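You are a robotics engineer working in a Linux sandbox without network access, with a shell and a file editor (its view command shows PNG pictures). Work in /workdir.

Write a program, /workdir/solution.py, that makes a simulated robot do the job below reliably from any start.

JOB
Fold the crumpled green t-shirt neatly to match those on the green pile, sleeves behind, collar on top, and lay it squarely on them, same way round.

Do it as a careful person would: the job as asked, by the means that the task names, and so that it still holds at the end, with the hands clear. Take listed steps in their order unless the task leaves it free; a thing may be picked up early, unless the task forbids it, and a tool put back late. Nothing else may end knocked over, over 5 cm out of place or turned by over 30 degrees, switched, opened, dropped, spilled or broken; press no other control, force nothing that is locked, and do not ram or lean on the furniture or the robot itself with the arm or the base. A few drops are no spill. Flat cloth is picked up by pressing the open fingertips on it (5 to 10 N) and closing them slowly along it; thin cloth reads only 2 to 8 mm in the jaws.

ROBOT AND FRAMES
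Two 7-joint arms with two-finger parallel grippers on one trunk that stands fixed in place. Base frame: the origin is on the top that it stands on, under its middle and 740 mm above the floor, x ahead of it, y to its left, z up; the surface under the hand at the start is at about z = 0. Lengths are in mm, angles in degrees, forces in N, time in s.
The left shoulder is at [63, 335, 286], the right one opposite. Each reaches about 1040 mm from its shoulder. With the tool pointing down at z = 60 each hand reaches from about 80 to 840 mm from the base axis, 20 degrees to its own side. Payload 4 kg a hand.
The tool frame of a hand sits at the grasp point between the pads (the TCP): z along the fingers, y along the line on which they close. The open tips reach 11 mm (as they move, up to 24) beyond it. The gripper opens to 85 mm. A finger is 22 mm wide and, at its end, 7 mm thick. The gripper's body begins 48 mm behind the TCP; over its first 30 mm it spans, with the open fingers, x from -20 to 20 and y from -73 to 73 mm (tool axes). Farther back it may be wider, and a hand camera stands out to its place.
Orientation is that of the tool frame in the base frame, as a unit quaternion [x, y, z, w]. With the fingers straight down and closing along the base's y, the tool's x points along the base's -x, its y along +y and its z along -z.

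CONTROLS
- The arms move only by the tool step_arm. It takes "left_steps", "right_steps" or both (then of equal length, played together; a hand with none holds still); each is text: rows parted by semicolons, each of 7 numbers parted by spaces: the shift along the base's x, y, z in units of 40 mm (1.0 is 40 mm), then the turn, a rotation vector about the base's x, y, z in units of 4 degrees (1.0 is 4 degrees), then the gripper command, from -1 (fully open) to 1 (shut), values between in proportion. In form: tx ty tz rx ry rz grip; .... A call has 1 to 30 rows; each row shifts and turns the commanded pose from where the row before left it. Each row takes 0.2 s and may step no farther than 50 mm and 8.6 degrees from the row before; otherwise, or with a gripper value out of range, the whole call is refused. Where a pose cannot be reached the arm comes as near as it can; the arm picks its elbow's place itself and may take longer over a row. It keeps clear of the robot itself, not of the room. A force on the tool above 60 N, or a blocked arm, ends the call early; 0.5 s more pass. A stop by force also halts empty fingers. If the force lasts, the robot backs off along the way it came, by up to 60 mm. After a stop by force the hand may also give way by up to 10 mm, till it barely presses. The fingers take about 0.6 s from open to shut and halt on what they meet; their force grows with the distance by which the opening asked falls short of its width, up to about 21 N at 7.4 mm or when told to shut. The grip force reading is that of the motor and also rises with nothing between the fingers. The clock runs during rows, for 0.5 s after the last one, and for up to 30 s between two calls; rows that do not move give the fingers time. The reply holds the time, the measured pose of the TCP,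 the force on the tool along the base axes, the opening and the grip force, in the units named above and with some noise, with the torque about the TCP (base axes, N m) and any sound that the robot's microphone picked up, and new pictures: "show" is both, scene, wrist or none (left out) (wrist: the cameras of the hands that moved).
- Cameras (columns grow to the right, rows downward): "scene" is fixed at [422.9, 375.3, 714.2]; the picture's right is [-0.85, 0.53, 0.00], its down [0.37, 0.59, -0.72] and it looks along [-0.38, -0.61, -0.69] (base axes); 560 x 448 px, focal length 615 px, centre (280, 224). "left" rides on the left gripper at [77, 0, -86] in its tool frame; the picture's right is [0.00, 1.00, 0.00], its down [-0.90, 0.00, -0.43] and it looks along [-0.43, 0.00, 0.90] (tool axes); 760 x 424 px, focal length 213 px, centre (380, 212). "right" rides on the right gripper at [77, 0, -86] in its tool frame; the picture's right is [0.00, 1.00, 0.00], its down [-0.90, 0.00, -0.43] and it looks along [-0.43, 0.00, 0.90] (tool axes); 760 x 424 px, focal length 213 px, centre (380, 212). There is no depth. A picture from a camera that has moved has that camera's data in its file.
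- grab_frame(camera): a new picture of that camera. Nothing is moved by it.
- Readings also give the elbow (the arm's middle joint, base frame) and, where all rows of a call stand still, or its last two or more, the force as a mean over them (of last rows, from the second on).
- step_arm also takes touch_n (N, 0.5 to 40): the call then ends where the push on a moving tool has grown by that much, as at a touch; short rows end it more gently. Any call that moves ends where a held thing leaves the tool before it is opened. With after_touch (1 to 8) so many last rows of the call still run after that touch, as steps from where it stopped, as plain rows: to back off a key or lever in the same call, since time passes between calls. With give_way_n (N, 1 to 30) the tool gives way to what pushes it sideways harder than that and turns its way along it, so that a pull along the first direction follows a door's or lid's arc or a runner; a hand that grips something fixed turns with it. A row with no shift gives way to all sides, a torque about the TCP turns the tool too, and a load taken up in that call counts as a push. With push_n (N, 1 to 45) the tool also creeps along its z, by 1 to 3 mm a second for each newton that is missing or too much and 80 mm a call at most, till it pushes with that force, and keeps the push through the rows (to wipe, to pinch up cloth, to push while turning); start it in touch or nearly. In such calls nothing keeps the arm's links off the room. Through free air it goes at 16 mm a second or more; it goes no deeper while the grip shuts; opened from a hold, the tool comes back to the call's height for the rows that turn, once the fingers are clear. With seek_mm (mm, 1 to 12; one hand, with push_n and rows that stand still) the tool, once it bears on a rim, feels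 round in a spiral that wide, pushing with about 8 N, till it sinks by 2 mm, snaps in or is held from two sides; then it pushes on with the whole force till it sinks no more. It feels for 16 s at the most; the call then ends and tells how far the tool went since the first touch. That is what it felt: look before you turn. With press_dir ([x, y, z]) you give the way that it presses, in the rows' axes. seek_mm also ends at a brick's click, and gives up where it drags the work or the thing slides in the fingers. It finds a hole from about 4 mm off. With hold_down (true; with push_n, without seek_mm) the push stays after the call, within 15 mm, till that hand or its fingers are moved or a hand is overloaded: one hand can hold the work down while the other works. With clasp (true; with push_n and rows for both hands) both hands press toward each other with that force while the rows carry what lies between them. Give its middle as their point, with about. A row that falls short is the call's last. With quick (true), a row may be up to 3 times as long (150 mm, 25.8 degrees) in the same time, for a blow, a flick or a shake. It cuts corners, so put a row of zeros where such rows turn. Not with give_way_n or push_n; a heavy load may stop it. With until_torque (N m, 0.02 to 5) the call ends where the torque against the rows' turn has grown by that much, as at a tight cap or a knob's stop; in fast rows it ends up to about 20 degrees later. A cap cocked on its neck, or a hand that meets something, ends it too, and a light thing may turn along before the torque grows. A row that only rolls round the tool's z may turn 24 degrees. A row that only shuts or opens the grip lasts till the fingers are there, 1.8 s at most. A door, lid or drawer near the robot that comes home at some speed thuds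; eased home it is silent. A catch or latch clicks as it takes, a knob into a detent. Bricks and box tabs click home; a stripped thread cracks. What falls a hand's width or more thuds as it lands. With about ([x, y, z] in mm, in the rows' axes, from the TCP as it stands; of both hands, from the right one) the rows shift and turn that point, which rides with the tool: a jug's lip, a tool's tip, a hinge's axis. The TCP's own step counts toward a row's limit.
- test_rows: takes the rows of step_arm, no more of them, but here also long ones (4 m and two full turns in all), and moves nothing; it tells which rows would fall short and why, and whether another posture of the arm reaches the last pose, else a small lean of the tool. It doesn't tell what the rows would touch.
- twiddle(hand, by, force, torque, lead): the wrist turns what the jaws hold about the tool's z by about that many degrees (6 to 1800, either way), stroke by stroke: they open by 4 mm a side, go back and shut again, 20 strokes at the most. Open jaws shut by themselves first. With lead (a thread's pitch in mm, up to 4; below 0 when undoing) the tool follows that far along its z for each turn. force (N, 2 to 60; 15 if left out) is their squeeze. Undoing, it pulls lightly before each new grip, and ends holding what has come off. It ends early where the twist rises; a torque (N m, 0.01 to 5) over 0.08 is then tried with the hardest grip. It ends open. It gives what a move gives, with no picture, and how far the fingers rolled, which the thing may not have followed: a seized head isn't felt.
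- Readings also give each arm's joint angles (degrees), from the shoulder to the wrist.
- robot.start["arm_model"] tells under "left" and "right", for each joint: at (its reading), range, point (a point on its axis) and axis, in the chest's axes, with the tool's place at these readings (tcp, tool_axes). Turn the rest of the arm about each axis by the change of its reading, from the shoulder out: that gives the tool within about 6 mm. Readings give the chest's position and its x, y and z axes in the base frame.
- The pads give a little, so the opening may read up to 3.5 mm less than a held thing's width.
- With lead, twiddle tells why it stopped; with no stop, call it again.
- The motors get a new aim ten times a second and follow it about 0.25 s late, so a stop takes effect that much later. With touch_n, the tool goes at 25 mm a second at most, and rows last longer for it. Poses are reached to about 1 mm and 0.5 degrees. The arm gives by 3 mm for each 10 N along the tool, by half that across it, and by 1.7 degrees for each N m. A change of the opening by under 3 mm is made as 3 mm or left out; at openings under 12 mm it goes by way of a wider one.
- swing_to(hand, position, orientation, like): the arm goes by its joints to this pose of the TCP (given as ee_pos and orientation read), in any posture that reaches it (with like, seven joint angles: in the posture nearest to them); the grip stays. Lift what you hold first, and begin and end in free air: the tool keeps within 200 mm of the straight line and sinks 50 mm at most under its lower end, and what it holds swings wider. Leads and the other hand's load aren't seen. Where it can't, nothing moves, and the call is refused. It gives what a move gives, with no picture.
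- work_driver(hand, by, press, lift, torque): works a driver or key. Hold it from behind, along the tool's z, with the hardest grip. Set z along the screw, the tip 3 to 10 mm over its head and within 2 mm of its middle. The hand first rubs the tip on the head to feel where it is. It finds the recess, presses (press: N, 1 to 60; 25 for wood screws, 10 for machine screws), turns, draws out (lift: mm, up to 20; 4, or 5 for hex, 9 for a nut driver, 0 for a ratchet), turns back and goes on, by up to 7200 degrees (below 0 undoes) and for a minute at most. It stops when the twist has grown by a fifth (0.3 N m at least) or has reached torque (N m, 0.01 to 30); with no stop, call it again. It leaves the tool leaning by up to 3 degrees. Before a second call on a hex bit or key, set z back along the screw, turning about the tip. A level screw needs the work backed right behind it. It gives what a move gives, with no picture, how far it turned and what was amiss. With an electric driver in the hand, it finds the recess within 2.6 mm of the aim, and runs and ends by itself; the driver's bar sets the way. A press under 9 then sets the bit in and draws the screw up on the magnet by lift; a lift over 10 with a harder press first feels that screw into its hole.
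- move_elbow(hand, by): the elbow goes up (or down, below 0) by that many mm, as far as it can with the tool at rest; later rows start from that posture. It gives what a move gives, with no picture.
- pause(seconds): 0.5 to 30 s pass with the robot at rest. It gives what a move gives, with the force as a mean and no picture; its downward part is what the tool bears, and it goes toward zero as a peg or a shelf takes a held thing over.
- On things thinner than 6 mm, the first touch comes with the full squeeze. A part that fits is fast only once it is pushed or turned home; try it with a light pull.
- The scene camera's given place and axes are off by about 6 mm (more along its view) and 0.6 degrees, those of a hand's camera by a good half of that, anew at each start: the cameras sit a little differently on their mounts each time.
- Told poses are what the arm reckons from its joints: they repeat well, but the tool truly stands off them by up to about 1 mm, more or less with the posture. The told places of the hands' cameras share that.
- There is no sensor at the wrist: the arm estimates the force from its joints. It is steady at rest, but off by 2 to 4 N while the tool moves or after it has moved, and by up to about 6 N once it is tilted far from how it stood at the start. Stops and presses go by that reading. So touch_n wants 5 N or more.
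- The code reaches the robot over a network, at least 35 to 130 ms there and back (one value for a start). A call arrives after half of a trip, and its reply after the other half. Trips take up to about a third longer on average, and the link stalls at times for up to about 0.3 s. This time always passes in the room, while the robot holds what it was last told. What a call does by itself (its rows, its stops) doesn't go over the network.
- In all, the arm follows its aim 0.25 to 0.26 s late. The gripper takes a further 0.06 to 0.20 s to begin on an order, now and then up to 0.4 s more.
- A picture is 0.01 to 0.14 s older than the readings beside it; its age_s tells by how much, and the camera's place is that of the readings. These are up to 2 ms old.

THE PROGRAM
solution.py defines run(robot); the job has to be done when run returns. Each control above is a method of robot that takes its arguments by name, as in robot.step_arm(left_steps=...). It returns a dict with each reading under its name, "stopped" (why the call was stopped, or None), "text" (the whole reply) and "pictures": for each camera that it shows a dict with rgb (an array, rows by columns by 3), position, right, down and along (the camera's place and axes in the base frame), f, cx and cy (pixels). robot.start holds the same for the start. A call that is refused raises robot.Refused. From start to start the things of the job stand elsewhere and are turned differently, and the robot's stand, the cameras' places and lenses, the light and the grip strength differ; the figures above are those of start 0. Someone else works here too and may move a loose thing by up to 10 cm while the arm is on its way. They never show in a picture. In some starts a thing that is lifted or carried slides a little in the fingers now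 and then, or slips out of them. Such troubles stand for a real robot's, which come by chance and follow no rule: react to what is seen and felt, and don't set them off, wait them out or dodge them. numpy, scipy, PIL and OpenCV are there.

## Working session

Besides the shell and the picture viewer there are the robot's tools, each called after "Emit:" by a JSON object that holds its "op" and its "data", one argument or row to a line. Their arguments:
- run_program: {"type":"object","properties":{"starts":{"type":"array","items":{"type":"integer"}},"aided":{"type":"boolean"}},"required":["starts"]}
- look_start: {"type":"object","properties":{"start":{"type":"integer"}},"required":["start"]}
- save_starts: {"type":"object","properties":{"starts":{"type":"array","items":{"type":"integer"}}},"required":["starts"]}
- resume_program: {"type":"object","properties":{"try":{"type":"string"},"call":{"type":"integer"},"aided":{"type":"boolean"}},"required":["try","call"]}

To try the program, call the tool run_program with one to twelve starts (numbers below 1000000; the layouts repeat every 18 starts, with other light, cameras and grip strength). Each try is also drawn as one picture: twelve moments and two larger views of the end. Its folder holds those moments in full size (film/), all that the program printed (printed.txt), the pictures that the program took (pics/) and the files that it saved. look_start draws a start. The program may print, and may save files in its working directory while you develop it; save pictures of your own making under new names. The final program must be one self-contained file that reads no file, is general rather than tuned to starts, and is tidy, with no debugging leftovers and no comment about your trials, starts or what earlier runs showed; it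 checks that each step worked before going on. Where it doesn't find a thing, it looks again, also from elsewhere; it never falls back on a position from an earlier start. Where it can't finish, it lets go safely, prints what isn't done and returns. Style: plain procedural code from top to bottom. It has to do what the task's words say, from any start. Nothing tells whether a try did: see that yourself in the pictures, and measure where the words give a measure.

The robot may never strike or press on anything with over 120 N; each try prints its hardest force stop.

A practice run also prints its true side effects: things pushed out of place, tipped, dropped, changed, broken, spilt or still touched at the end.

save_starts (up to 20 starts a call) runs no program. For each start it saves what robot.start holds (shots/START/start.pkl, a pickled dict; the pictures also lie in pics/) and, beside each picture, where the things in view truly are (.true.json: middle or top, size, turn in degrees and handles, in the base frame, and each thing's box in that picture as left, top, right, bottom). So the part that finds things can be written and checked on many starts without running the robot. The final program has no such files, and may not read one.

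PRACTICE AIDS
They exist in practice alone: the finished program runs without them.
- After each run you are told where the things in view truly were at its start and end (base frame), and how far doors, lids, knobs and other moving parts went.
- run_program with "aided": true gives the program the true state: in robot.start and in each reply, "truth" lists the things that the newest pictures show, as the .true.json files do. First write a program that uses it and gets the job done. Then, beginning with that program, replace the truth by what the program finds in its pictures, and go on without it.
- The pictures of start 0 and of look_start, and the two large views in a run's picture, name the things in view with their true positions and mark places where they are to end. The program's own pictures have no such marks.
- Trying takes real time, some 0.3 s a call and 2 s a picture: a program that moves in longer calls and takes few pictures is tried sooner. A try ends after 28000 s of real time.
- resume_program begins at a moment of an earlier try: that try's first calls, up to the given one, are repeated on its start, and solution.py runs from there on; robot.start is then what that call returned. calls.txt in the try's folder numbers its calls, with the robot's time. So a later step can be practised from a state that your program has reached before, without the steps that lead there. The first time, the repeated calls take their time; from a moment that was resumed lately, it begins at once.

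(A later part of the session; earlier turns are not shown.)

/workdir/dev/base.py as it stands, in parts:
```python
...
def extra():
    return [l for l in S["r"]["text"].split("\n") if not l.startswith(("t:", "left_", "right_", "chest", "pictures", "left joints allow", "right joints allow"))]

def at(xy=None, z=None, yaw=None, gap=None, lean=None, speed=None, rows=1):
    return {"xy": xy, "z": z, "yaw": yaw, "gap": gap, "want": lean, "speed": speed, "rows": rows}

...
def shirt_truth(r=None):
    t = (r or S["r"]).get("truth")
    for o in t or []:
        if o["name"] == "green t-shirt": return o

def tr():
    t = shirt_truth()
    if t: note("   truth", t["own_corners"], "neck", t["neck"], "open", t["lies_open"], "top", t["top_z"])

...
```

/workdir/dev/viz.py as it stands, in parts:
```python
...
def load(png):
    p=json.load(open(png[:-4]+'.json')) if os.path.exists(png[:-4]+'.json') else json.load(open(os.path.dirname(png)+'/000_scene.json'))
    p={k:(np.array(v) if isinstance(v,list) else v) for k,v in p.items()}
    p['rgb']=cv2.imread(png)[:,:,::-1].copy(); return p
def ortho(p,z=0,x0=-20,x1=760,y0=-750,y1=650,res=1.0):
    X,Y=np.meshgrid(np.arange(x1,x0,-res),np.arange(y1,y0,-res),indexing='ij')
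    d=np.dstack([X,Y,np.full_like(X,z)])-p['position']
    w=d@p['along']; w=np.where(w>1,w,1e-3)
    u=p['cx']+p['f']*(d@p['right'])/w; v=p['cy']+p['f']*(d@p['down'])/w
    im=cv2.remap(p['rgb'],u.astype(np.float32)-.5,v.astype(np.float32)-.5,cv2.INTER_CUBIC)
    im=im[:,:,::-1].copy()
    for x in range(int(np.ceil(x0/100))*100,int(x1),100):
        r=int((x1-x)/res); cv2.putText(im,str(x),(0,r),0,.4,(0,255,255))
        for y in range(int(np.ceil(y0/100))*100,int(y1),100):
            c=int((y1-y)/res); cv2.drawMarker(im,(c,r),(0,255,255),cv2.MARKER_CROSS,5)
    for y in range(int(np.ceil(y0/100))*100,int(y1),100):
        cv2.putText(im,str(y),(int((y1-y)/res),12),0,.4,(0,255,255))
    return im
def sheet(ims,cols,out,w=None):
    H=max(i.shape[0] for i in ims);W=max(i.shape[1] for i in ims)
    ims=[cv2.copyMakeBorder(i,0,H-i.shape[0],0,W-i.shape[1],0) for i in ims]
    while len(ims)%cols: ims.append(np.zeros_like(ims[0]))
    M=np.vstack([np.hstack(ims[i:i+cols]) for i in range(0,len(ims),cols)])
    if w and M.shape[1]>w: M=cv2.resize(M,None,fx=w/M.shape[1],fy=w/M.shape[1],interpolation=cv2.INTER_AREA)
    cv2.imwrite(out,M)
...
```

View /workdir/v/a.png

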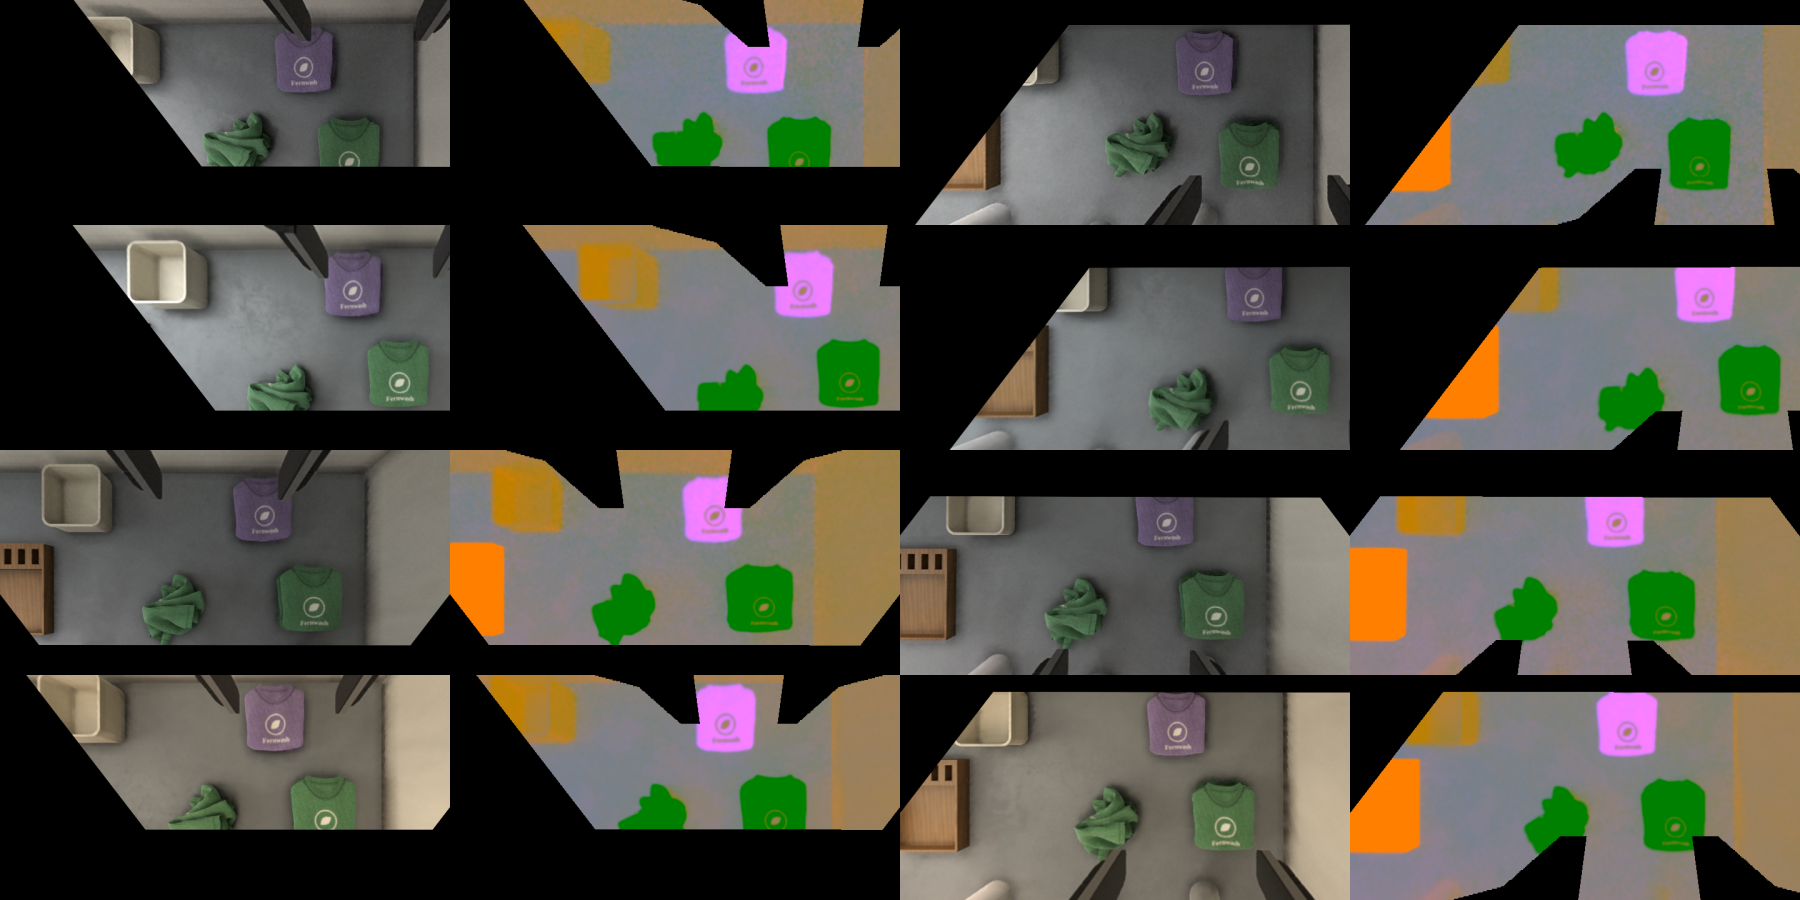

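```bash
mkdir -p /workdir/sol && cd /workdir/sol && cat > a_motion.py <<'E'
"""Fold the crumpled green t-shirt and lay it on the green pile.

The shirt is hung from its far ends until its sleeves show, spread face down with the collar toward
the robot, folded in at both sides and then in half, and turned over onto the pile by the fold.
Lengths are in mm and angles in degrees, in the base frame.
"""
import math

import cv2
import numpy as np
from scipy import ndimage as ndi
from scipy.optimize import minimize
from scipy.spatial.transform import Rotation as Rot

HANDS = ("left", "right")
SIDE = {"left": 1, "right": -1}
OTHER = {"left": "right", "right": "left"}
SHOULDER = {h: np.array([61.0, 333.0 * SIDE[h], 286.0]) for h in HANDS}
UPPER_ARM, FOREARM, HAND = 421.0, 314.0, 309.5
TIP = 24.5  # the shut fingertips reach this far beyond the TCP
HOLDING = 0.7  # least opening that shows cloth in the jaws
LOOK_HEIGHT = 380.0

S = {}  # the robot, its last reply, the commanded poses and what has been found


class Trouble(Exception):
    """A step did not work; the shirt has to be looked at anew."""


# ---------------------------------------------------------------- geometry

def unit(v):
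    v = np.asarray(v, float)
    return v / max(np.linalg.norm(v), 1e-9)


def heading(angle):
    return np.array([math.cos(math.radians(angle)), math.sin(math.radians(angle))])


def bearing(v):
    return math.degrees(math.atan2(v[1], v[0]))


def wrap(angle):
    return (angle + 180) % 360 - 180


def placed(pose, points):
    """Points of a frame with the pose (x, y, angle), in the base frame."""
    return np.asarray(pose[:2]) + np.asarray(points, float) @ np.array([heading(pose[2]), heading(pose[2] + 90)])


def local(pose, points):
    """Points of the base frame, in the frame with this pose."""
    return (np.asarray(points, float) - pose[:2]) @ np.array([heading(pose[2]), heading(pose[2] + 90)]).T


# ---------------------------------------------------------------- the arms
# A hand's pose is the place of its shut fingertips, its yaw and its lean. At yaw 0 the fingers close
# along y with the camera toward -x. The lean is a level vector, in degrees, that swings the tips its way.

def attitude(yaw, lean):
    tilt = Rot.from_rotvec(np.radians([lean[1], -lean[0], 0]))
    return tilt * Rot.from_euler("z", yaw, degrees=True) * Rot.from_quat([0, 1, 0, 0])


def pointing(lean):
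    angle = math.radians(math.hypot(*lean))
    return np.array([*(unit(lean) * math.sin(angle)), -math.cos(angle)])


def azimuth(h, p):
    return bearing(np.asarray(p[:2]) - SHOULDER[h][:2])


def wrist_and_elbow(h, tip, lean):
    wrist = np.asarray(tip, float) - (HAND + TIP) * pointing(lean)
    span = wrist - SHOULDER[h]
    d = np.linalg.norm(span)
    slope = math.asin(span[2] / d) - math.acos(np.clip((d * d + FOREARM ** 2 - UPPER_ARM ** 2) / (2 * d * FOREARM), -1, 1))
    return wrist, wrist - FOREARM * np.array([*(unit(span[:2]) * math.cos(slope)), math.sin(slope)])


def in_reach(h, tip, lean, margin=0.0):
    wrist, elbow = wrist_and_elbow(h, tip, lean)
    bend = math.degrees(math.acos(np.clip((wrist - elbow) @ pointing(lean) / FOREARM, -1, 1)))
    return 258 + margin < np.linalg.norm(wrist - SHOULDER[h]) < 705 - margin and bend < 105 - margin / 4


def reach_lean(h, tip, wanted):
    """The lean nearest to the wanted one with which the arm reaches the tip."""
    outward = heading(azimuth(h, tip))
    for extra in sorted(range(-50, 91), key=abs):
        if in_reach(h, tip, wanted + extra * outward):
            return wanted + extra * outward
    return wanted


def level_lean(h, xy, yaw, wanted=0.0):
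    """Like reach_lean at the table, but only about the closing line, which keeps both fingertips down."""
    for angle in sorted(range(-55, 56), key=lambda a: abs(a - wanted)):
        if all(in_reach(h, (*xy, z), angle * heading(yaw), 6) for z in (0, 50)):
            return angle * heading(yaw)
    return None


def body(h, pose):
    """Spheres (x, y, z, radius) that cover an arm."""
    lean = reach_lean(h, pose["tip"], pose["lean"])
    wrist, elbow = wrist_and_elbow(h, pose["tip"], lean)
    hand = np.array([(0, 0, -15, 16), (0, 0, -60, 36), (0, 30, -100, 30), (0, -30, -100, 30), (77, 25, -115, 25),
                     (77, -25, -115, 25)] + [(0, 0, -back, 44) for back in range(135, 340, 50)], float)
    hand[:, :3] = pose["tip"] + attitude(pose["yaw"], lean).apply(hand[:, :3])
    joints = [wrist, elbow, SHOULDER[h], SHOULDER[h] * (1, 1, 0)]
    links = [(*(a + (b - a) * t), 47) for a, b in zip(joints, joints[1:]) for t in np.linspace(0.15, 1, 6)]
    return np.vstack([hand, links])


def leeway(poses):
    """How far the arms in these poses stay from each other, the walls, the trunk and the wrists' stops."""
    left, right = (body(h, poses[h]) for h in HANDS)
    both = np.vstack([left, right])
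    apart = np.linalg.norm(left[:, None, :3] - right[:, :3], axis=2) - left[:, None, 3] - right[:, 3]
    walls = lookup(S["walls"], both[:, :2]) - both[:, 3]
    trunk = np.linalg.norm(both[:, :2], axis=1) - both[:, 3] - 45
    twist = max(abs(poses[h]["yaw"] - azimuth(h, poses[h]["tip"]) - 180) for h in HANDS)
    return min(apart.min(), walls.min() + 15, trunk.min() + 15, 165 - twist)


def gap(h):
    return S["reply"][h + "_finger_gap"]


def measured(h):
    reply = S["reply"]
    turn = Rot.from_quat(reply[h + "_orientation"])
    axis = turn.apply([0, 0, 1.0])
    lean = unit(axis[:2]) * math.degrees(math.acos(np.clip(-axis[2], -1, 1)))
    tip = np.array(reply[h + "_ee_pos"]) + TIP * axis
    yaw = bearing((attitude(0, lean).inv() * turn).apply([1.0, 0, 0]) * [1, -1, 1])
    guess = azimuth(h, tip) + 180 - SIDE[h] * reply[h + "_joint angles"][6]
    return {"tip": tip, "yaw": guess + wrap(yaw - guess), "lean": lean, "tilt": lean}


def to(xy=None, z=None, yaw=None, lean=None, gap=None, speed=45.0, rows=1):
    """A waypoint; what is left out stays as it is. The speed is in mm a row."""
    return {"xy": xy, "z": z, "yaw": yaw, "lean": lean, "gap": gap, "speed": speed, "rows": rows}


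def arrived(pose, point):
    xy = pose["tip"][:2] if point["xy"] is None else point["xy"]
    z = pose["tip"][2] if point["z"] is None else point["z"]
    goal = {key: pose[key] if point[key] is None else point[key] for key in ("yaw", "lean", "gap")}
    return dict(goal, tip=np.array([*xy, z], float), lean=np.array(goal["lean"], float))


def leg(h, start, goal, count):
    """The rows that take a hand from one pose to the next, and the pose reached."""
    rows, last = [], start
    off = start["tilt"] - reach_lean(h, start["tip"], start["lean"])
    for t in np.arange(1, count + 1) / count:
        pose = {key: start[key] + (goal[key] - start[key]) * t for key in ("tip", "yaw", "lean", "gap")}
        pose["tilt"] = reach_lean(h, pose["tip"], pose["lean"]) + off * (1 - t)
        shift = pose["tip"] - last["tip"] - TIP * (pointing(pose["tilt"]) - pointing(last["tilt"]))
        turn = (attitude(pose["yaw"], pose["tilt"]) * attitude(last["yaw"], last["tilt"]).inv()).as_rotvec()
        rows.append([*(shift / 40), *(np.degrees(turn) / 4), np.clip(1 - pose["gap"] / 42.5, -1, 1)])
        last = pose
    return np.array(rows), last


def play(paths, show=None, **options):
    """Moves the hands along their waypoints, in step; tells whether they got to the end."""
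    poses = {h: S["pose"][h] for h in paths}
    rows = {h: [] for h in paths}
    for points in zip(*paths.values()):
        goals = {h: arrived(poses[h], point) for h, point in zip(paths, points)}
        count = max(max(point["rows"], math.ceil(np.linalg.norm(goals[h]["tip"] - poses[h]["tip"]) / point["speed"]))
                    for h, point in zip(paths, points))
        for _ in range(8):
            legs = {h: leg(h, poses[h], goals[h], count) for h in paths}
            worst = max(max(np.linalg.norm(r[:3]) / 1.24, np.linalg.norm(r[3:6]) / 2.12) for part, _ in legs.values() for r in part)
            if worst <= 1:
                break
            count = math.ceil(count * min(worst, 2))
        for h in paths:
            rows[h] += list(legs[h][0])
            poses[h] = legs[h][1]
    total = len(rows[h])
    for first in range(0, total, 30):
        steps = {h + "_steps": "; ".join(" ".join(f"{x:.5f}" for x in row) for row in rows[h][first:first + 30]) for h in paths}
        if show and first + 30 >= total:
            options["show"] = show
        S["reply"] = S["robot"].step_arm(**steps, **options)
        log("call")
        if S["reply"]["stopped"] or "out of reach" in S["reply"]["text"]:
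            note("SHORT", {h: np.round(poses[h]["tip"]) for h in paths}, extra())
            for h in paths:
                S["pose"][h] = dict(measured(h), gap=S["pose"][h]["gap"])
            return False
    S["pose"].update(poses)
    return True


def move(paths, show=None):
    if not play(paths, show):
        raise Trouble(S["reply"]["stopped"] or "a pose was out of reach")


def together(stations):
    """Turns a list of waypoints for both hands into a path for each."""
    return {h: [station[h] for station in stations] for h in stations[0]}


def swing(start, goal):
    """Stations between two poses of both hands, which wheel round each other instead of passing close."""
    ends = []
    for poses in (start, goal):
        left, right = poses["left"]["tip"][:2], poses["right"]["tip"][:2]
        ends.append(np.array([*((left + right) / 2), np.linalg.norm(left - right) / 2, 90 + wrap(bearing(left - right) - 90)]))
    count = 2 + int(abs(ends[1][3] - ends[0][3]) // 25)
    stations = []
    for t in np.arange(1, count + 1) / count:
        x, y, half, angle = ends[0] + (ends[1] - ends[0]) * t
        mix = {h: {key: start[h][key] + (goal[h][key] - start[h][key]) * t for key in ("tip", "yaw", "lean")} for h in HANDS}
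        stations.append({h: to((x, y) + SIDE[h] * half * heading(angle), mix[h]["tip"][2], mix[h]["yaw"], mix[h]["lean"]) for h in HANDS})
    return stations


def travel(points, show=None):
    """Takes both hands through the air to these waypoints."""
    goal = {h: arrived(S["pose"][h], points[h]) for h in HANDS}
    stations = swing(S["pose"], goal)
    for h in HANDS:
        stations[-1][h]["gap"] = points[h]["gap"]
    move(together(stations), show)
E
cat > b_vision.py <<'E'


# ---------------------------------------------------------------- pictures

CELL = 2.0
XS, YS = np.arange(20, 860, CELL), np.arange(-940, 760, CELL)
GRID = np.dstack(np.meshgrid(XS, YS, indexing="ij"))
GREEN = 0.17  # how much greener than the table the cloth is at its edge (log of the colour ratio)
OWN_FINGERS = np.array([(60, 424), (160, 300), (230, 285), (282, 238), (314, 238), (314, 345), (446, 345), (446, 238),
                        (478, 238), (530, 285), (600, 300), (700, 424)])


def lookup(chart, points):
    """The values of a map of the table at these points."""
    cells = np.rint((np.asarray(points) - GRID[0, 0]) / CELL).astype(int)
    return chart[cells[..., 0].clip(0, len(XS) - 1), cells[..., 1].clip(0, len(YS) - 1)]


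def depth_in(mask):
    """The distance to the edge of a mask: above zero within it, below zero outside."""
    return CELL * (ndi.distance_transform_edt(mask) - ndi.distance_transform_edt(~mask)) + np.where(mask, -0.5, 0.5) * CELL


def sample(picture, points, z, blur=0.6):
    """The log colours that a picture shows at these points of a level plane, and where it shows them at all."""
    rays = np.dstack([points, np.full(points.shape[:2], z)]) - np.asarray(picture["position"])
    along = np.maximum(rays @ np.asarray(picture["along"]), 1e-3)
    u = (picture["cx"] - 0.5 + picture["f"] * (rays @ np.asarray(picture["right"])) / along).astype(np.float32)
    v = (picture["cy"] - 0.5 + picture["f"] * (rays @ np.asarray(picture["down"])) / along).astype(np.float32)
    colours = np.log(cv2.GaussianBlur(picture["rgb"].astype(np.float32), (0, 0), blur) + 4)
    clear = np.ones(colours.shape[:2], np.uint8)
    cv2.fillPoly(clear, [OWN_FINGERS], 0)
    return cv2.remap(colours, u, v, cv2.INTER_LINEAR), cv2.remap(clear, u, v, cv2.INTER_NEAREST) > 0


def hue(colours):
    """Red and blue against green."""
    return colours[..., ::2] - colours[..., 1:2]


def greenness(h, colours):
    return -(hue(colours) - S["table hue"][h]).max(axis=-1)


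def pictures(hands=HANDS):
    return [(h, S["reply"]["pictures"][h]) for h in hands]


def table_hue(picture):
    """The commonest hue below a camera; it stands for the table in that camera's colour cast."""
    colours, seen = sample(picture, GRID, 0, 2.0)
    near = seen & (np.linalg.norm(GRID - picture["position"][:2], axis=2) < 300)
    hues = hue(colours)[near]
    hues = hues[hues.max(axis=1) > -0.22]
    counts, reds, blues = np.histogram2d(*hues.T, bins=100, range=[[-0.5, 0.5]] * 2)
    i, j = np.unravel_index(ndi.gaussian_filter(counts, 1.5).argmax(), counts.shape)
    return np.array([reds[i], blues[j]]) + 0.005


def green_map(views, z):
    """Where all the views that reach show green at that height, and where any view reaches."""
    votes, seen = np.ones(GRID.shape[:2], bool), np.zeros(GRID.shape[:2], bool)
    for h, picture in views:
        colours, shown = sample(picture, GRID, z)
        votes &= (greenness(h, colours) > GREEN) | ~shown
        seen |= shown
    return votes & seen, seen


def patches(mask, least=4000):
    """The connected parts of a mask with their holes filled, largest first."""
    labels, count = ndi.label(ndi.binary_opening(ndi.binary_closing(mask, iterations=2), iterations=2))
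    areas = ndi.sum(np.ones(mask.shape), labels, range(1, count + 1)) * CELL ** 2
    return [ndi.binary_fill_holes(labels == k + 1) for k in np.argsort(-areas) if areas[k] > least]


def print_on(views, mask, z):
    """The points of a patch of cloth that show the white print."""
    inner = ndi.binary_erosion(mask, iterations=3)
    best = np.zeros((0, 2))
    for h, picture in views:
        colours, shown = sample(picture, GRID, z)
        if (inner & shown).any():
            red = colours[..., 0] - np.median(colours[..., 0][inner & shown])
            tint = hue(colours) - S["table hue"][h]
            white = inner & shown & (red > 0.45) & (greenness(h, colours) < GREEN) & (tint[..., 0] > tint[..., 1] + 0.03)
            if white.sum() > len(best):
                best = GRID[white]
    return best


def drawn(polygon):
    mask = np.zeros(GRID.shape[:2], np.uint8)
    cv2.fillPoly(mask, [np.rint((np.asarray(polygon) - GRID[0, 0])[:, ::-1] / CELL * 16).astype(np.int32)], 1, shift=4)
    return mask > 0


def edge_along(mask, start, direction, limit=260):
    """The first point outside a mask on the way from a point within it."""
    way = np.asarray(start) + np.arange(0, limit, 0.5)[:, None] * direction
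    return way[np.argmin(lookup(mask, way))]


def box_of(mask):
    """The pose of the rectangle that fits the sides of a patch, and its two sizes."""
    points = GRID[mask]
    contour = GRID[mask & ~ndi.binary_erosion(mask)]
    centre, _, angle = cv2.minAreaRect(points.astype(np.float32))
    fits = []
    for turn in np.arange(-8, 8.1, 0.5):
        rim = local((*centre, angle + turn), contour)
        low, high = np.percentile(rim, [8, 92], axis=0)
        fits.append((np.minimum(np.minimum(abs(rim - low), abs(rim - high)).min(axis=1), 6).mean(), angle + turn))
    angle = min(fits)[1]
    flat = local((*centre, angle), points)
    low, high = flat.min(axis=0) - CELL / 2, flat.max(axis=0) + CELL / 2
    return np.array([*placed((*centre, angle), (low + high) / 2), angle]), high - low


# ---------------------------------------------------------------- the table and the pile

def map_table(views):
    """Maps the distance to the nearest thing on the table, and to the walls round it."""
    bare, taken, cloth = (np.zeros(GRID.shape[:2]) for _ in range(3))
    for h, picture in views:
        colours, shown = sample(picture, GRID, 0, 1.5)
        tint = hue(colours) - S["table hue"][h]
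        plain = shown & (abs(tint).max(axis=2) < 0.085) & (tint[..., 0] - tint[..., 1] < 0.065)
        green = shown & (greenness(h, colours) > 0.06) & ndi.binary_dilation(greenness(h, colours) > GREEN, iterations=5)
        weight = 1 / np.linalg.norm(np.dstack([GRID, np.zeros(bare.shape)]) - picture["position"], axis=2) ** 6
        bare += weight * plain
        cloth += weight * green
        taken += weight * (shown & ~plain & ~green)
    taken = ndi.binary_opening(taken > bare + cloth, iterations=3)
    table = patches((bare > 0) & ~taken)[0]
    rim = np.vstack([GRID[table], [(-100, YS[0]), (-100, YS[-1])], GRID[table] * (0, 1) - (100, 0)])
    rim = np.vstack([GRID[table], GRID[table] * (0, 1) - (100, 0), GRID[table] * (1, 0) + (0, YS[-1] + 100)])
    top = drawn(cv2.convexHull(rim.astype(np.float32))[:, 0])
    S["walls"] = depth_in(top)
    S["things"] = taken | ~top
    for centre in (SHOULDER["left"][:2], SHOULDER["right"][:2], (0, 0)):
        S["things"] |= np.linalg.norm(GRID - centre, axis=2) < 50
    S["reach"] = {}
    for h in HANDS:
        own, other = (np.linalg.norm(GRID - SHOULDER[k][:2], axis=2) for k in (h, OTHER[h]))
        S["reach"][h] = np.minimum.reduce([own - 165, 730 - own, other - 130, np.linalg.norm(GRID, axis=2) - 115, S["walls"] - 55])


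def pile_in(views, z):
    """The pile as these views show it at that height: the squarest green patch that bears the print."""
    green, seen = green_map(views, z)
    found = []
    for patch in patches(green, 15000):
        pose, size = box_of(patch)
        fill = patch.sum() * CELL ** 2 / size.prod()
        white = print_on(views, patch, z)
        if fill > 0.82 and len(white) > 40 and seen[ndi.binary_dilation(patch, iterations=2)].mean() > 0.995:
            quarters = round(wrap(bearing(white.mean(axis=0) - pose[:2]) - pose[2]) / 90)
            pose[2] = wrap(pose[2] + 90 * quarters)
            found.append((fill, {"pose": pose, "size": size[::-1] if quarters % 2 else size, "mask": patch}))
    return max(found, key=lambda item: item[0])[1] if found else None


def print_height(views, centre):
    """The height at which two views agree best on the cloth round a point."""
    points = centre + np.dstack(np.meshgrid(*[np.arange(-70, 71, 1.5)] * 2, indexing="ij"))
    scores = {}
    for z in range(10, 150):
        (a, seen_a), (b, seen_b) = (sample(picture, points, z) for _, picture in views)
        both = seen_a & seen_b
        if both.mean() > 0.4:
            scores[z] = np.corrcoef(a[..., 0][both], b[..., 0][both])[0, 1]
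    note("print height", max(scores, key=scores.get), max(scores.values()))
    return max(scores, key=scores.get)


# ---------------------------------------------------------------- the shirt's outline
# In the shirt's own frame u runs from the collar's tips to the hem and v across.

LENGTH, HALF_WIDTH = 385.0, 147.0
SLEEVE_END = np.array([98.0, 225.0])
HALF_OUTLINE = np.array([(18, 0), (14, 28), (0, 50), (48, 125), SLEEVE_END, (165, 190), (162, HALF_WIDTH), (LENGTH, HALF_WIDTH)])
OUTLINE = np.vstack([HALF_OUTLINE[::-1] * (1, -1), HALF_OUTLINE[1:]])
YOKE = OUTLINE[2:-2]  # from cuff to cuff by way of the collar


def beads(line, step=10.0):
    """Points along a line of the outline, and the directions from them into the cloth."""
    points, inward = [], []
    for a, b in zip(line, line[1:]):
        count = max(1, round(np.linalg.norm(b - a) / step))
        points += [a + (b - a) * (k + 0.5) / count for k in range(count)]
        inward += [heading(bearing(b - a) - 90)] * count
    return np.array(points), np.array(inward)


def closed(polygon):
    return np.vstack([polygon, polygon[:1]])


def settle(mask, line, pose):
    """Moves a pose till the line lies on the edge of the mask; also gives the share of it that does."""
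    depth = depth_in(mask)
    points, inward = beads(line)
    middle = points.mean(axis=0)

    def pose_of(x):
        return np.array([*placed((x[0], x[1], x[2] / 3), -middle), x[2] / 3])

    def depth_at(x, shift):
        cells = (placed(pose_of(x), points + shift * inward) - GRID[0, 0]) / CELL
        return ndi.map_coordinates(depth, cells.T, order=1, mode="nearest")

    def misfit(x):
        return np.log1p((depth_at(x, 0) / 4) ** 2).mean()

    start = np.array([*placed(pose, middle), pose[2] * 3])
    best = minimize(misfit, start, method="Nelder-Mead", options={"initial_simplex": start + 10 * np.eye(4, 3), "xatol": 0.2}).x
    return pose_of(best), np.mean((depth_at(best, 12) > 0) & (depth_at(best, -12) < 0))


def find_yoke(mask):
    """The pose in which the line from cuff to cuff fits the edge of the mask best, and how well."""
    signs = cv2.GaussianBlur(mask[::2, ::2].astype(np.float32), (0, 0), 1.5)
    points, inward = beads(YOKE)
    tries = []
    for angle in range(0, 360, 6):
        kernel = np.zeros((151, 151), np.float32)
        for shift in (12, -12):
            cells = np.rint(placed((0, 0, angle), points + shift * inward) / (2 * CELL)).astype(int) + 75
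            np.add.at(kernel, tuple(cells.T), shift)
        score = cv2.filter2D(signs, -1, kernel, borderType=cv2.BORDER_CONSTANT)
        i, j = np.unravel_index(score.argmax(), score.shape)
        tries.append((score[i, j], (*GRID[2 * i, 2 * j], angle)))
    return max((settle(mask, YOKE, pose) for _, pose in sorted(tries, reverse=True)[:5]), key=lambda fit: fit[1])


def overlap(mask, polygon):
    shape = drawn(polygon)
    return (mask & shape).sum() / (mask | shape).sum()
E
sed -i '/^    rim = np.vstack(\[GRID\[table\], \[(-100/d' b_vision.py
cat > z_debug.py <<'E'


import time
T0 = time.time()
LOG = []
def note(*a):
    if not LOG: LOG.append(open("log.txt", "w"))
    np.set_printoptions(precision=1, suppress=True, linewidth=200)
    print(*a, file=LOG[0], flush=True)
def extra():
    return [l for l in S["reply"]["text"].split("\n") if not l.startswith(("t:", "left_", "right_", "chest", "pictures", "left joints allow", "right joints allow", "truth"))]
def log(tag):
    r = S["reply"]
    S["calls"] = S.get("calls", 0) + 1
    note(f"   #{S['calls']} [{time.time()-T0:.0f}s t={r['t']:.1f}]", *[f"{h[0]} {np.round(measured(h)['tip'])} y{measured(h)['yaw']:.0f} l{np.round(measured(h)['lean'])} g{gap(h)} F{np.round(r[h+'_wrist_force'])} j3 {r[h+'_joint angles'][2]:.0f} j7 {r[h+'_joint angles'][6]:.0f} |" for h in HANDS])
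def truth():
    for o in S["reply"].get("truth") or []:
        if o["name"] == "green t-shirt": note("   truth", np.array(o["own_corners"]).astype(int).tolist(), "neck", o["neck"], "open", o["lies_open"], "top", o["top_z"])
def snap(text, views, z, mask=None, lines=(), dots=()):
    tot = np.zeros(GRID.shape[:2] + (3,)); w = np.zeros(GRID.shape[:2])
    for h, p in views:
        c, ok = sample(p, GRID, z, .3)
        k = ok / np.linalg.norm(np.dstack([GRID, np.zeros(w.shape)]) - p["position"], axis=2) ** 12
        tot += (np.exp(c) - 4) * k[..., None]; w += k
    im = (tot / np.maximum(w, 1e-60)[..., None]).clip(0, 255).astype(np.uint8)[:, :, ::-1].copy()
    px = lambda P: np.rint((np.asarray(P) - GRID[0, 0])[..., ::-1] / CELL).astype(np.int32)
    if mask is not None: im[mask & ~ndi.binary_erosion(mask)] = (0, 200, 0)
    for l in lines: cv2.polylines(im, [px(l)], False, (0, 0, 255))
    for d in dots: cv2.circle(im, tuple(int(v) for v in px(d)), 3, (0, 255, 255), -1)
    j = int((S["spot"][1] - YS[0]) / CELL) if "spot" in S else 0
    im = im[10:370, max(0, j - 290):j + 210][::-1, ::-1].copy() if "spot" in S else im[::-1, ::-1].copy()
    S["snaps"] = S.get("snaps", 0) + 1
    cv2.putText(im, f"{S['snaps']} #{S.get('calls', 0)} {text}", (4, 16), 0, .55, (255, 255, 0), 2)
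    cv2.imwrite(f"snap{S['snaps']:02d}.png", im)
E
cd /workdir && cat > dev/t2.py <<'E'
import sys; sys.path.insert(0,'dev')
from viz import *
for f in ('a_motion','b_vision'): exec(open(f'sol/{f}.py').read())
note=print
import time
ims=[]
for s in (0,3,4,7,9,12,13,14,16):
    t=time.time()
    views=[(h,load(f'runs/021_start{s}/pics/{k}_{h}.png')) for k in ('000','001') for h in HANDS]
    S['table hue']={h:table_hue(p) for h,p in views[2:]}
    map_table(views)
    pile=pile_in(views[3:],50) or pile_in(views[2:],50)
    print(s,pile and (pile['pose'].round(1),pile['size'].round()),round(time.time()-t,1))
    im=np.zeros(GRID.shape[:2]+(3,),np.uint8); im[...,2]=S['things']*200; im[...,0]=(S['walls']<0)*200
    g,seen=green_map(views[2:],10); im[...,1]=g*200+seen*40
    ims.append(im[::-1,::-1].copy())
sheet(ims,3,'v/a.png',1500)
E
python3 dev/t2.py
```

```text
0 (array([ 294.1, -485.4, -178.5]), array([204., 175.])) 0.6
3 None 0.7
4 (array([ 285., -635., -180.]), array([196., 172.])) 0.6
7 None 0.7
9 (array([ 282.3, -328.8, -179. ]), array([199., 186.])) 0.6
12 (array([ 292., -273., -180.]), array([198., 192.])) 0.6
13 (array([ 346., -429., -180.]), array([206., 172.])) 0.6
14 (array([ 332.4, -385.1, -178.1]), array([194., 178.])) 0.7
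16 (array([ 335.1, -579.1, -178.5]), array([198., 175.])) 0.6
```

View /workdir/v/a.png

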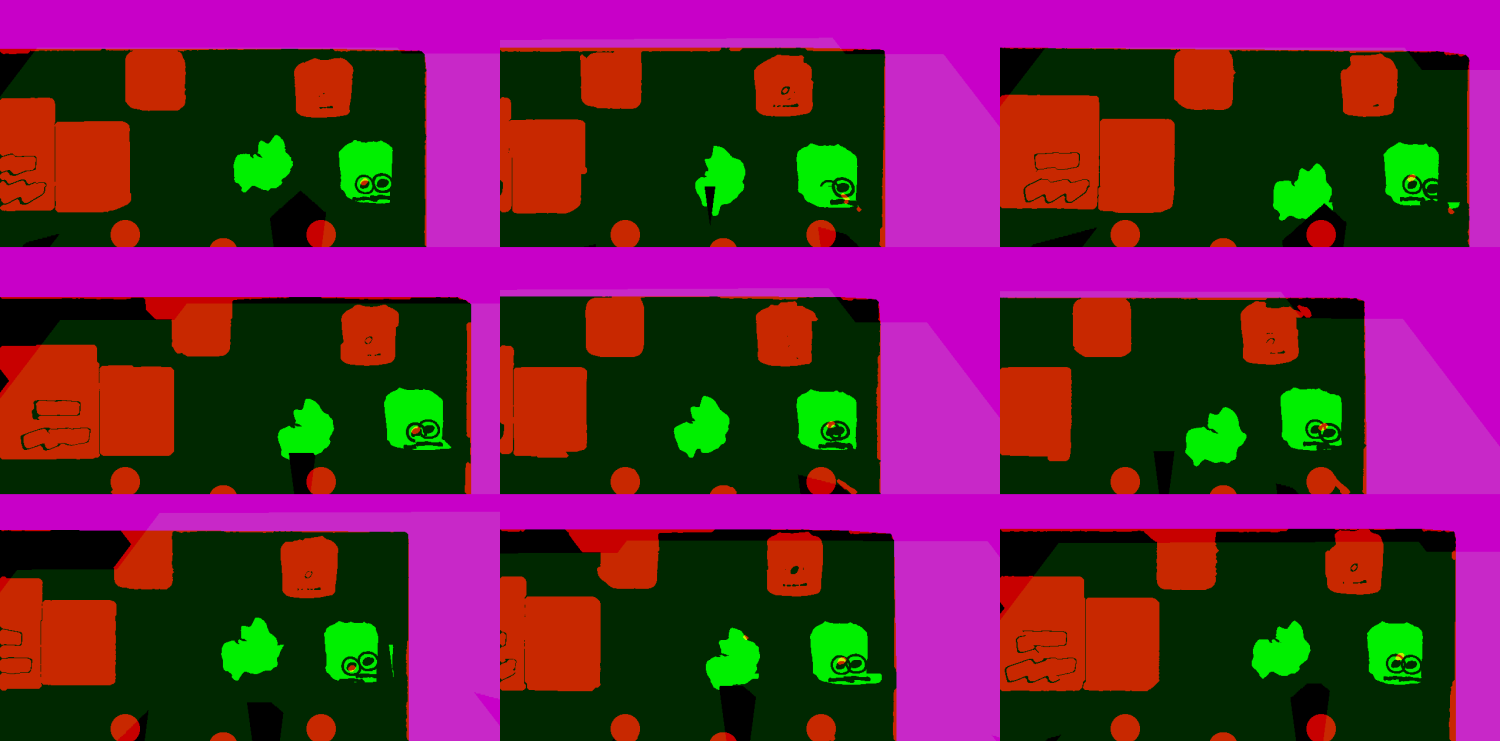

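```bash
cd /workdir; ls; ls sol dev; wc -l sol/*.py; cat sol/a_motion.py
```

```text
dev
pics
runs
shots
sol
solution.py
start0
v
dev:
base.py
e1.py
e10.py
e11.py
e12.py
e13.py
e14.py
e15.py
e16.py
e2.py
e3.py
e4.py
e5.py
e6.py
e7.py
e8.py
e9.py
last.py
raw.py
show.py
t1.py
t2.py
viz.py

sol:
a_motion.py
b_vision.py
z_debug.py
  237 sol/a_motion.py
  239 sol/b_vision.py
   34 sol/z_debug.py
  510 total
"""Fold the crumpled green t-shirt and lay it on the green pile.

The shirt is hung from its far ends until its sleeves show, spread face down with the collar toward
the robot, folded in at both sides and then in half, and turned over onto the pile by the fold.
Lengths are in mm and angles in degrees, in the base frame.
"""
import math

import cv2
import numpy as np
from scipy import ndimage as ndi
from scipy.optimize import minimize
from scipy.spatial.transform import Rotation as Rot

HANDS = ("left", "right")
SIDE = {"left": 1, "right": -1}
OTHER = {"left": "right", "right": "left"}
SHOULDER = {h: np.array([61.0, 333.0 * SIDE[h], 286.0]) for h in HANDS}
UPPER_ARM, FOREARM, HAND = 421.0, 314.0, 309.5
TIP = 24.5  # the shut fingertips reach this far beyond the TCP
HOLDING = 0.7  # least opening that shows cloth in the jaws
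LOOK_HEIGHT = 380.0

S = {}  # the robot, its last reply, the commanded poses and what has been found


class Trouble(Exception):
    """A step did not work; the shirt has to be looked at anew."""


# ---------------------------------------------------------------- geometry

def unit(v):
    v = np.asarray(v, float)
    return v / max(np.linalg.norm(v), 1e-9)


def heading(angle):
    return np.array([math.cos(math.radians(angle)), math.sin(math.radians(angle))])


def bearing(v):
    return math.degrees(math.atan2(v[1], v[0]))


def wrap(angle):
    return (angle + 180) % 360 - 180


def placed(pose, points):
    """Points of a frame with the pose (x, y, angle), in the base frame."""
    return np.asarray(pose[:2]) + np.asarray(points, float) @ np.array([heading(pose[2]), heading(pose[2] + 90)])


def local(pose, points):
    """Points of the base frame, in the frame with this pose."""
    return (np.asarray(points, float) - pose[:2]) @ np.array([heading(pose[2]), heading(pose[2] + 90)]).T


# ---------------------------------------------------------------- the arms
# A hand's pose is the place of its shut fingertips, its yaw and its lean. At yaw 0 the fingers close
# along y with the camera toward -x. The lean is a level vector, in degrees, that swings the tips its way.

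def attitude(yaw, lean):
    tilt = Rot.from_rotvec(np.radians([lean[1], -lean[0], 0]))
    return tilt * Rot.from_euler("z", yaw, degrees=True) * Rot.from_quat([0, 1, 0, 0])


def pointing(lean):
    angle = math.radians(math.hypot(*lean))
    return np.array([*(unit(lean) * math.sin(angle)), -math.cos(angle)])


def azimuth(h, p):
    return bearing(np.asarray(p[:2]) - SHOULDER[h][:2])


def wrist_and_elbow(h, tip, lean):
    wrist = np.asarray(tip, float) - (HAND + TIP) * pointing(lean)
    span = wrist - SHOULDER[h]
    d = np.linalg.norm(span)
    slope = math.asin(span[2] / d) - math.acos(np.clip((d * d + FOREARM ** 2 - UPPER_ARM ** 2) / (2 * d * FOREARM), -1, 1))
    return wrist, wrist - FOREARM * np.array([*(unit(span[:2]) * math.cos(slope)), math.sin(slope)])


def in_reach(h, tip, lean, margin=0.0):
    wrist, elbow = wrist_and_elbow(h, tip, lean)
    bend = math.degrees(math.acos(np.clip((wrist - elbow) @ pointing(lean) / FOREARM, -1, 1)))
    return 258 + margin < np.linalg.norm(wrist - SHOULDER[h]) < 705 - margin and bend < 105 - margin / 4


def reach_lean(h, tip, wanted):
    """The lean nearest to the wanted one with which the arm reaches the tip."""
    outward = heading(azimuth(h, tip))
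    for extra in sorted(range(-50, 91), key=abs):
        if in_reach(h, tip, wanted + extra * outward):
            return wanted + extra * outward
    return wanted


def level_lean(h, xy, yaw, wanted=0.0):
    """Like reach_lean at the table, but only about the closing line, which keeps both fingertips down."""
    for angle in sorted(range(-55, 56), key=lambda a: abs(a - wanted)):
        if all(in_reach(h, (*xy, z), angle * heading(yaw), 6) for z in (0, 50)):
            return angle * heading(yaw)
    return None


def body(h, pose):
    """Spheres (x, y, z, radius) that cover an arm."""
    lean = reach_lean(h, pose["tip"], pose["lean"])
    wrist, elbow = wrist_and_elbow(h, pose["tip"], lean)
    hand = np.array([(0, 0, -15, 16), (0, 0, -60, 36), (0, 30, -100, 30), (0, -30, -100, 30), (77, 25, -115, 25),
                     (77, -25, -115, 25)] + [(0, 0, -back, 44) for back in range(135, 340, 50)], float)
    hand[:, :3] = pose["tip"] + attitude(pose["yaw"], lean).apply(hand[:, :3])
    joints = [wrist, elbow, SHOULDER[h], SHOULDER[h] * (1, 1, 0)]
    links = [(*(a + (b - a) * t), 47) for a, b in zip(joints, joints[1:]) for t in np.linspace(0.15, 1, 6)]
    return np.vstack([hand, links])


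def leeway(poses):
    """How far the arms in these poses stay from each other, the walls, the trunk and the wrists' stops."""
    left, right = (body(h, poses[h]) for h in HANDS)
    both = np.vstack([left, right])
    apart = np.linalg.norm(left[:, None, :3] - right[:, :3], axis=2) - left[:, None, 3] - right[:, 3]
    walls = lookup(S["walls"], both[:, :2]) - both[:, 3]
    trunk = np.linalg.norm(both[:, :2], axis=1) - both[:, 3] - 45
    twist = max(abs(poses[h]["yaw"] - azimuth(h, poses[h]["tip"]) - 180) for h in HANDS)
    return min(apart.min(), walls.min() + 15, trunk.min() + 15, 165 - twist)


def gap(h):
    return S["reply"][h + "_finger_gap"]


def measured(h):
    reply = S["reply"]
    turn = Rot.from_quat(reply[h + "_orientation"])
    axis = turn.apply([0, 0, 1.0])
    lean = unit(axis[:2]) * math.degrees(math.acos(np.clip(-axis[2], -1, 1)))
    tip = np.array(reply[h + "_ee_pos"]) + TIP * axis
    yaw = bearing((attitude(0, lean).inv() * turn).apply([1.0, 0, 0]) * [1, -1, 1])
    guess = azimuth(h, tip) + 180 - SIDE[h] * reply[h + "_joint angles"][6]
    return {"tip": tip, "yaw": guess + wrap(yaw - guess), "lean": lean, "tilt": lean}


def to(xy=None, z=None, yaw=None, lean=None, gap=None, speed=45.0, rows=1):
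    """A waypoint; what is left out stays as it is. The speed is in mm a row."""
    return {"xy": xy, "z": z, "yaw": yaw, "lean": lean, "gap": gap, "speed": speed, "rows": rows}


def arrived(pose, point):
    xy = pose["tip"][:2] if point["xy"] is None else point["xy"]
    z = pose["tip"][2] if point["z"] is None else point["z"]
    goal = {key: pose[key] if point[key] is None else point[key] for key in ("yaw", "lean", "gap")}
    return dict(goal, tip=np.array([*xy, z], float), lean=np.array(goal["lean"], float))


def leg(h, start, goal, count):
    """The rows that take a hand from one pose to the next, and the pose reached."""
    rows, last = [], start
    off = start["tilt"] - reach_lean(h, start["tip"], start["lean"])
    for t in np.arange(1, count + 1) / count:
        pose = {key: start[key] + (goal[key] - start[key]) * t for key in ("tip", "yaw", "lean", "gap")}
        pose["tilt"] = reach_lean(h, pose["tip"], pose["lean"]) + off * (1 - t)
        shift = pose["tip"] - last["tip"] - TIP * (pointing(pose["tilt"]) - pointing(last["tilt"]))
        turn = (attitude(pose["yaw"], pose["tilt"]) * attitude(last["yaw"], last["tilt"]).inv()).as_rotvec()
        rows.append([*(shift / 40), *(np.degrees(turn) / 4), np.clip(1 - pose["gap"] / 42.5, -1, 1)])
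        last = pose
    return np.array(rows), last


def play(paths, show=None, **options):
    """Moves the hands along their waypoints, in step; tells whether they got to the end."""
    poses = {h: S["pose"][h] for h in paths}
    rows = {h: [] for h in paths}
    for points in zip(*paths.values()):
        goals = {h: arrived(poses[h], point) for h, point in zip(paths, points)}
        count = max(max(point["rows"], math.ceil(np.linalg.norm(goals[h]["tip"] - poses[h]["tip"]) / point["speed"]))
                    for h, point in zip(paths, points))
        for _ in range(8):
            legs = {h: leg(h, poses[h], goals[h], count) for h in paths}
            worst = max(max(np.linalg.norm(r[:3]) / 1.24, np.linalg.norm(r[3:6]) / 2.12) for part, _ in legs.values() for r in part)
            if worst <= 1:
                break
            count = math.ceil(count * min(worst, 2))
        for h in paths:
            rows[h] += list(legs[h][0])
            poses[h] = legs[h][1]
    total = len(rows[h])
    for first in range(0, total, 30):
        steps = {h + "_steps": "; ".join(" ".join(f"{x:.5f}" for x in row) for row in rows[h][first:first + 30]) for h in paths}
        if show and first + 30 >= total:
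            options["show"] = show
        S["reply"] = S["robot"].step_arm(**steps, **options)
        log("call")
        if S["reply"]["stopped"] or "out of reach" in S["reply"]["text"]:
            note("SHORT", {h: np.round(poses[h]["tip"]) for h in paths}, extra())
            for h in paths:
                S["pose"][h] = dict(measured(h), gap=S["pose"][h]["gap"])
            return False
    S["pose"].update(poses)
    return True


def move(paths, show=None):
    if not play(paths, show):
        raise Trouble(S["reply"]["stopped"] or "a pose was out of reach")


def together(stations):
    """Turns a list of waypoints for both hands into a path for each."""
    return {h: [station[h] for station in stations] for h in stations[0]}


def swing(start, goal):
    """Stations between two poses of both hands, which wheel round each other instead of passing close."""
    ends = []
    for poses in (start, goal):
        left, right = poses["left"]["tip"][:2], poses["right"]["tip"][:2]
        ends.append(np.array([*((left + right) / 2), np.linalg.norm(left - right) / 2, 90 + wrap(bearing(left - right) - 90)]))
    count = 2 + int(abs(ends[1][3] - ends[0][3]) // 25)
    stations = []
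    for t in np.arange(1, count + 1) / count:
        x, y, half, angle = ends[0] + (ends[1] - ends[0]) * t
        mix = {h: {key: start[h][key] + (goal[h][key] - start[h][key]) * t for key in ("tip", "yaw", "lean")} for h in HANDS}
        stations.append({h: to((x, y) + SIDE[h] * half * heading(angle), mix[h]["tip"][2], mix[h]["yaw"], mix[h]["lean"]) for h in HANDS})
    return stations


def travel(points, show=None):
    """Takes both hands through the air to these waypoints."""
    goal = {h: arrived(S["pose"][h], points[h]) for h in HANDS}
    stations = swing(S["pose"], goal)
    for h in HANDS:
        stations[-1][h]["gap"] = points[h]["gap"]
    move(together(stations), show)
```

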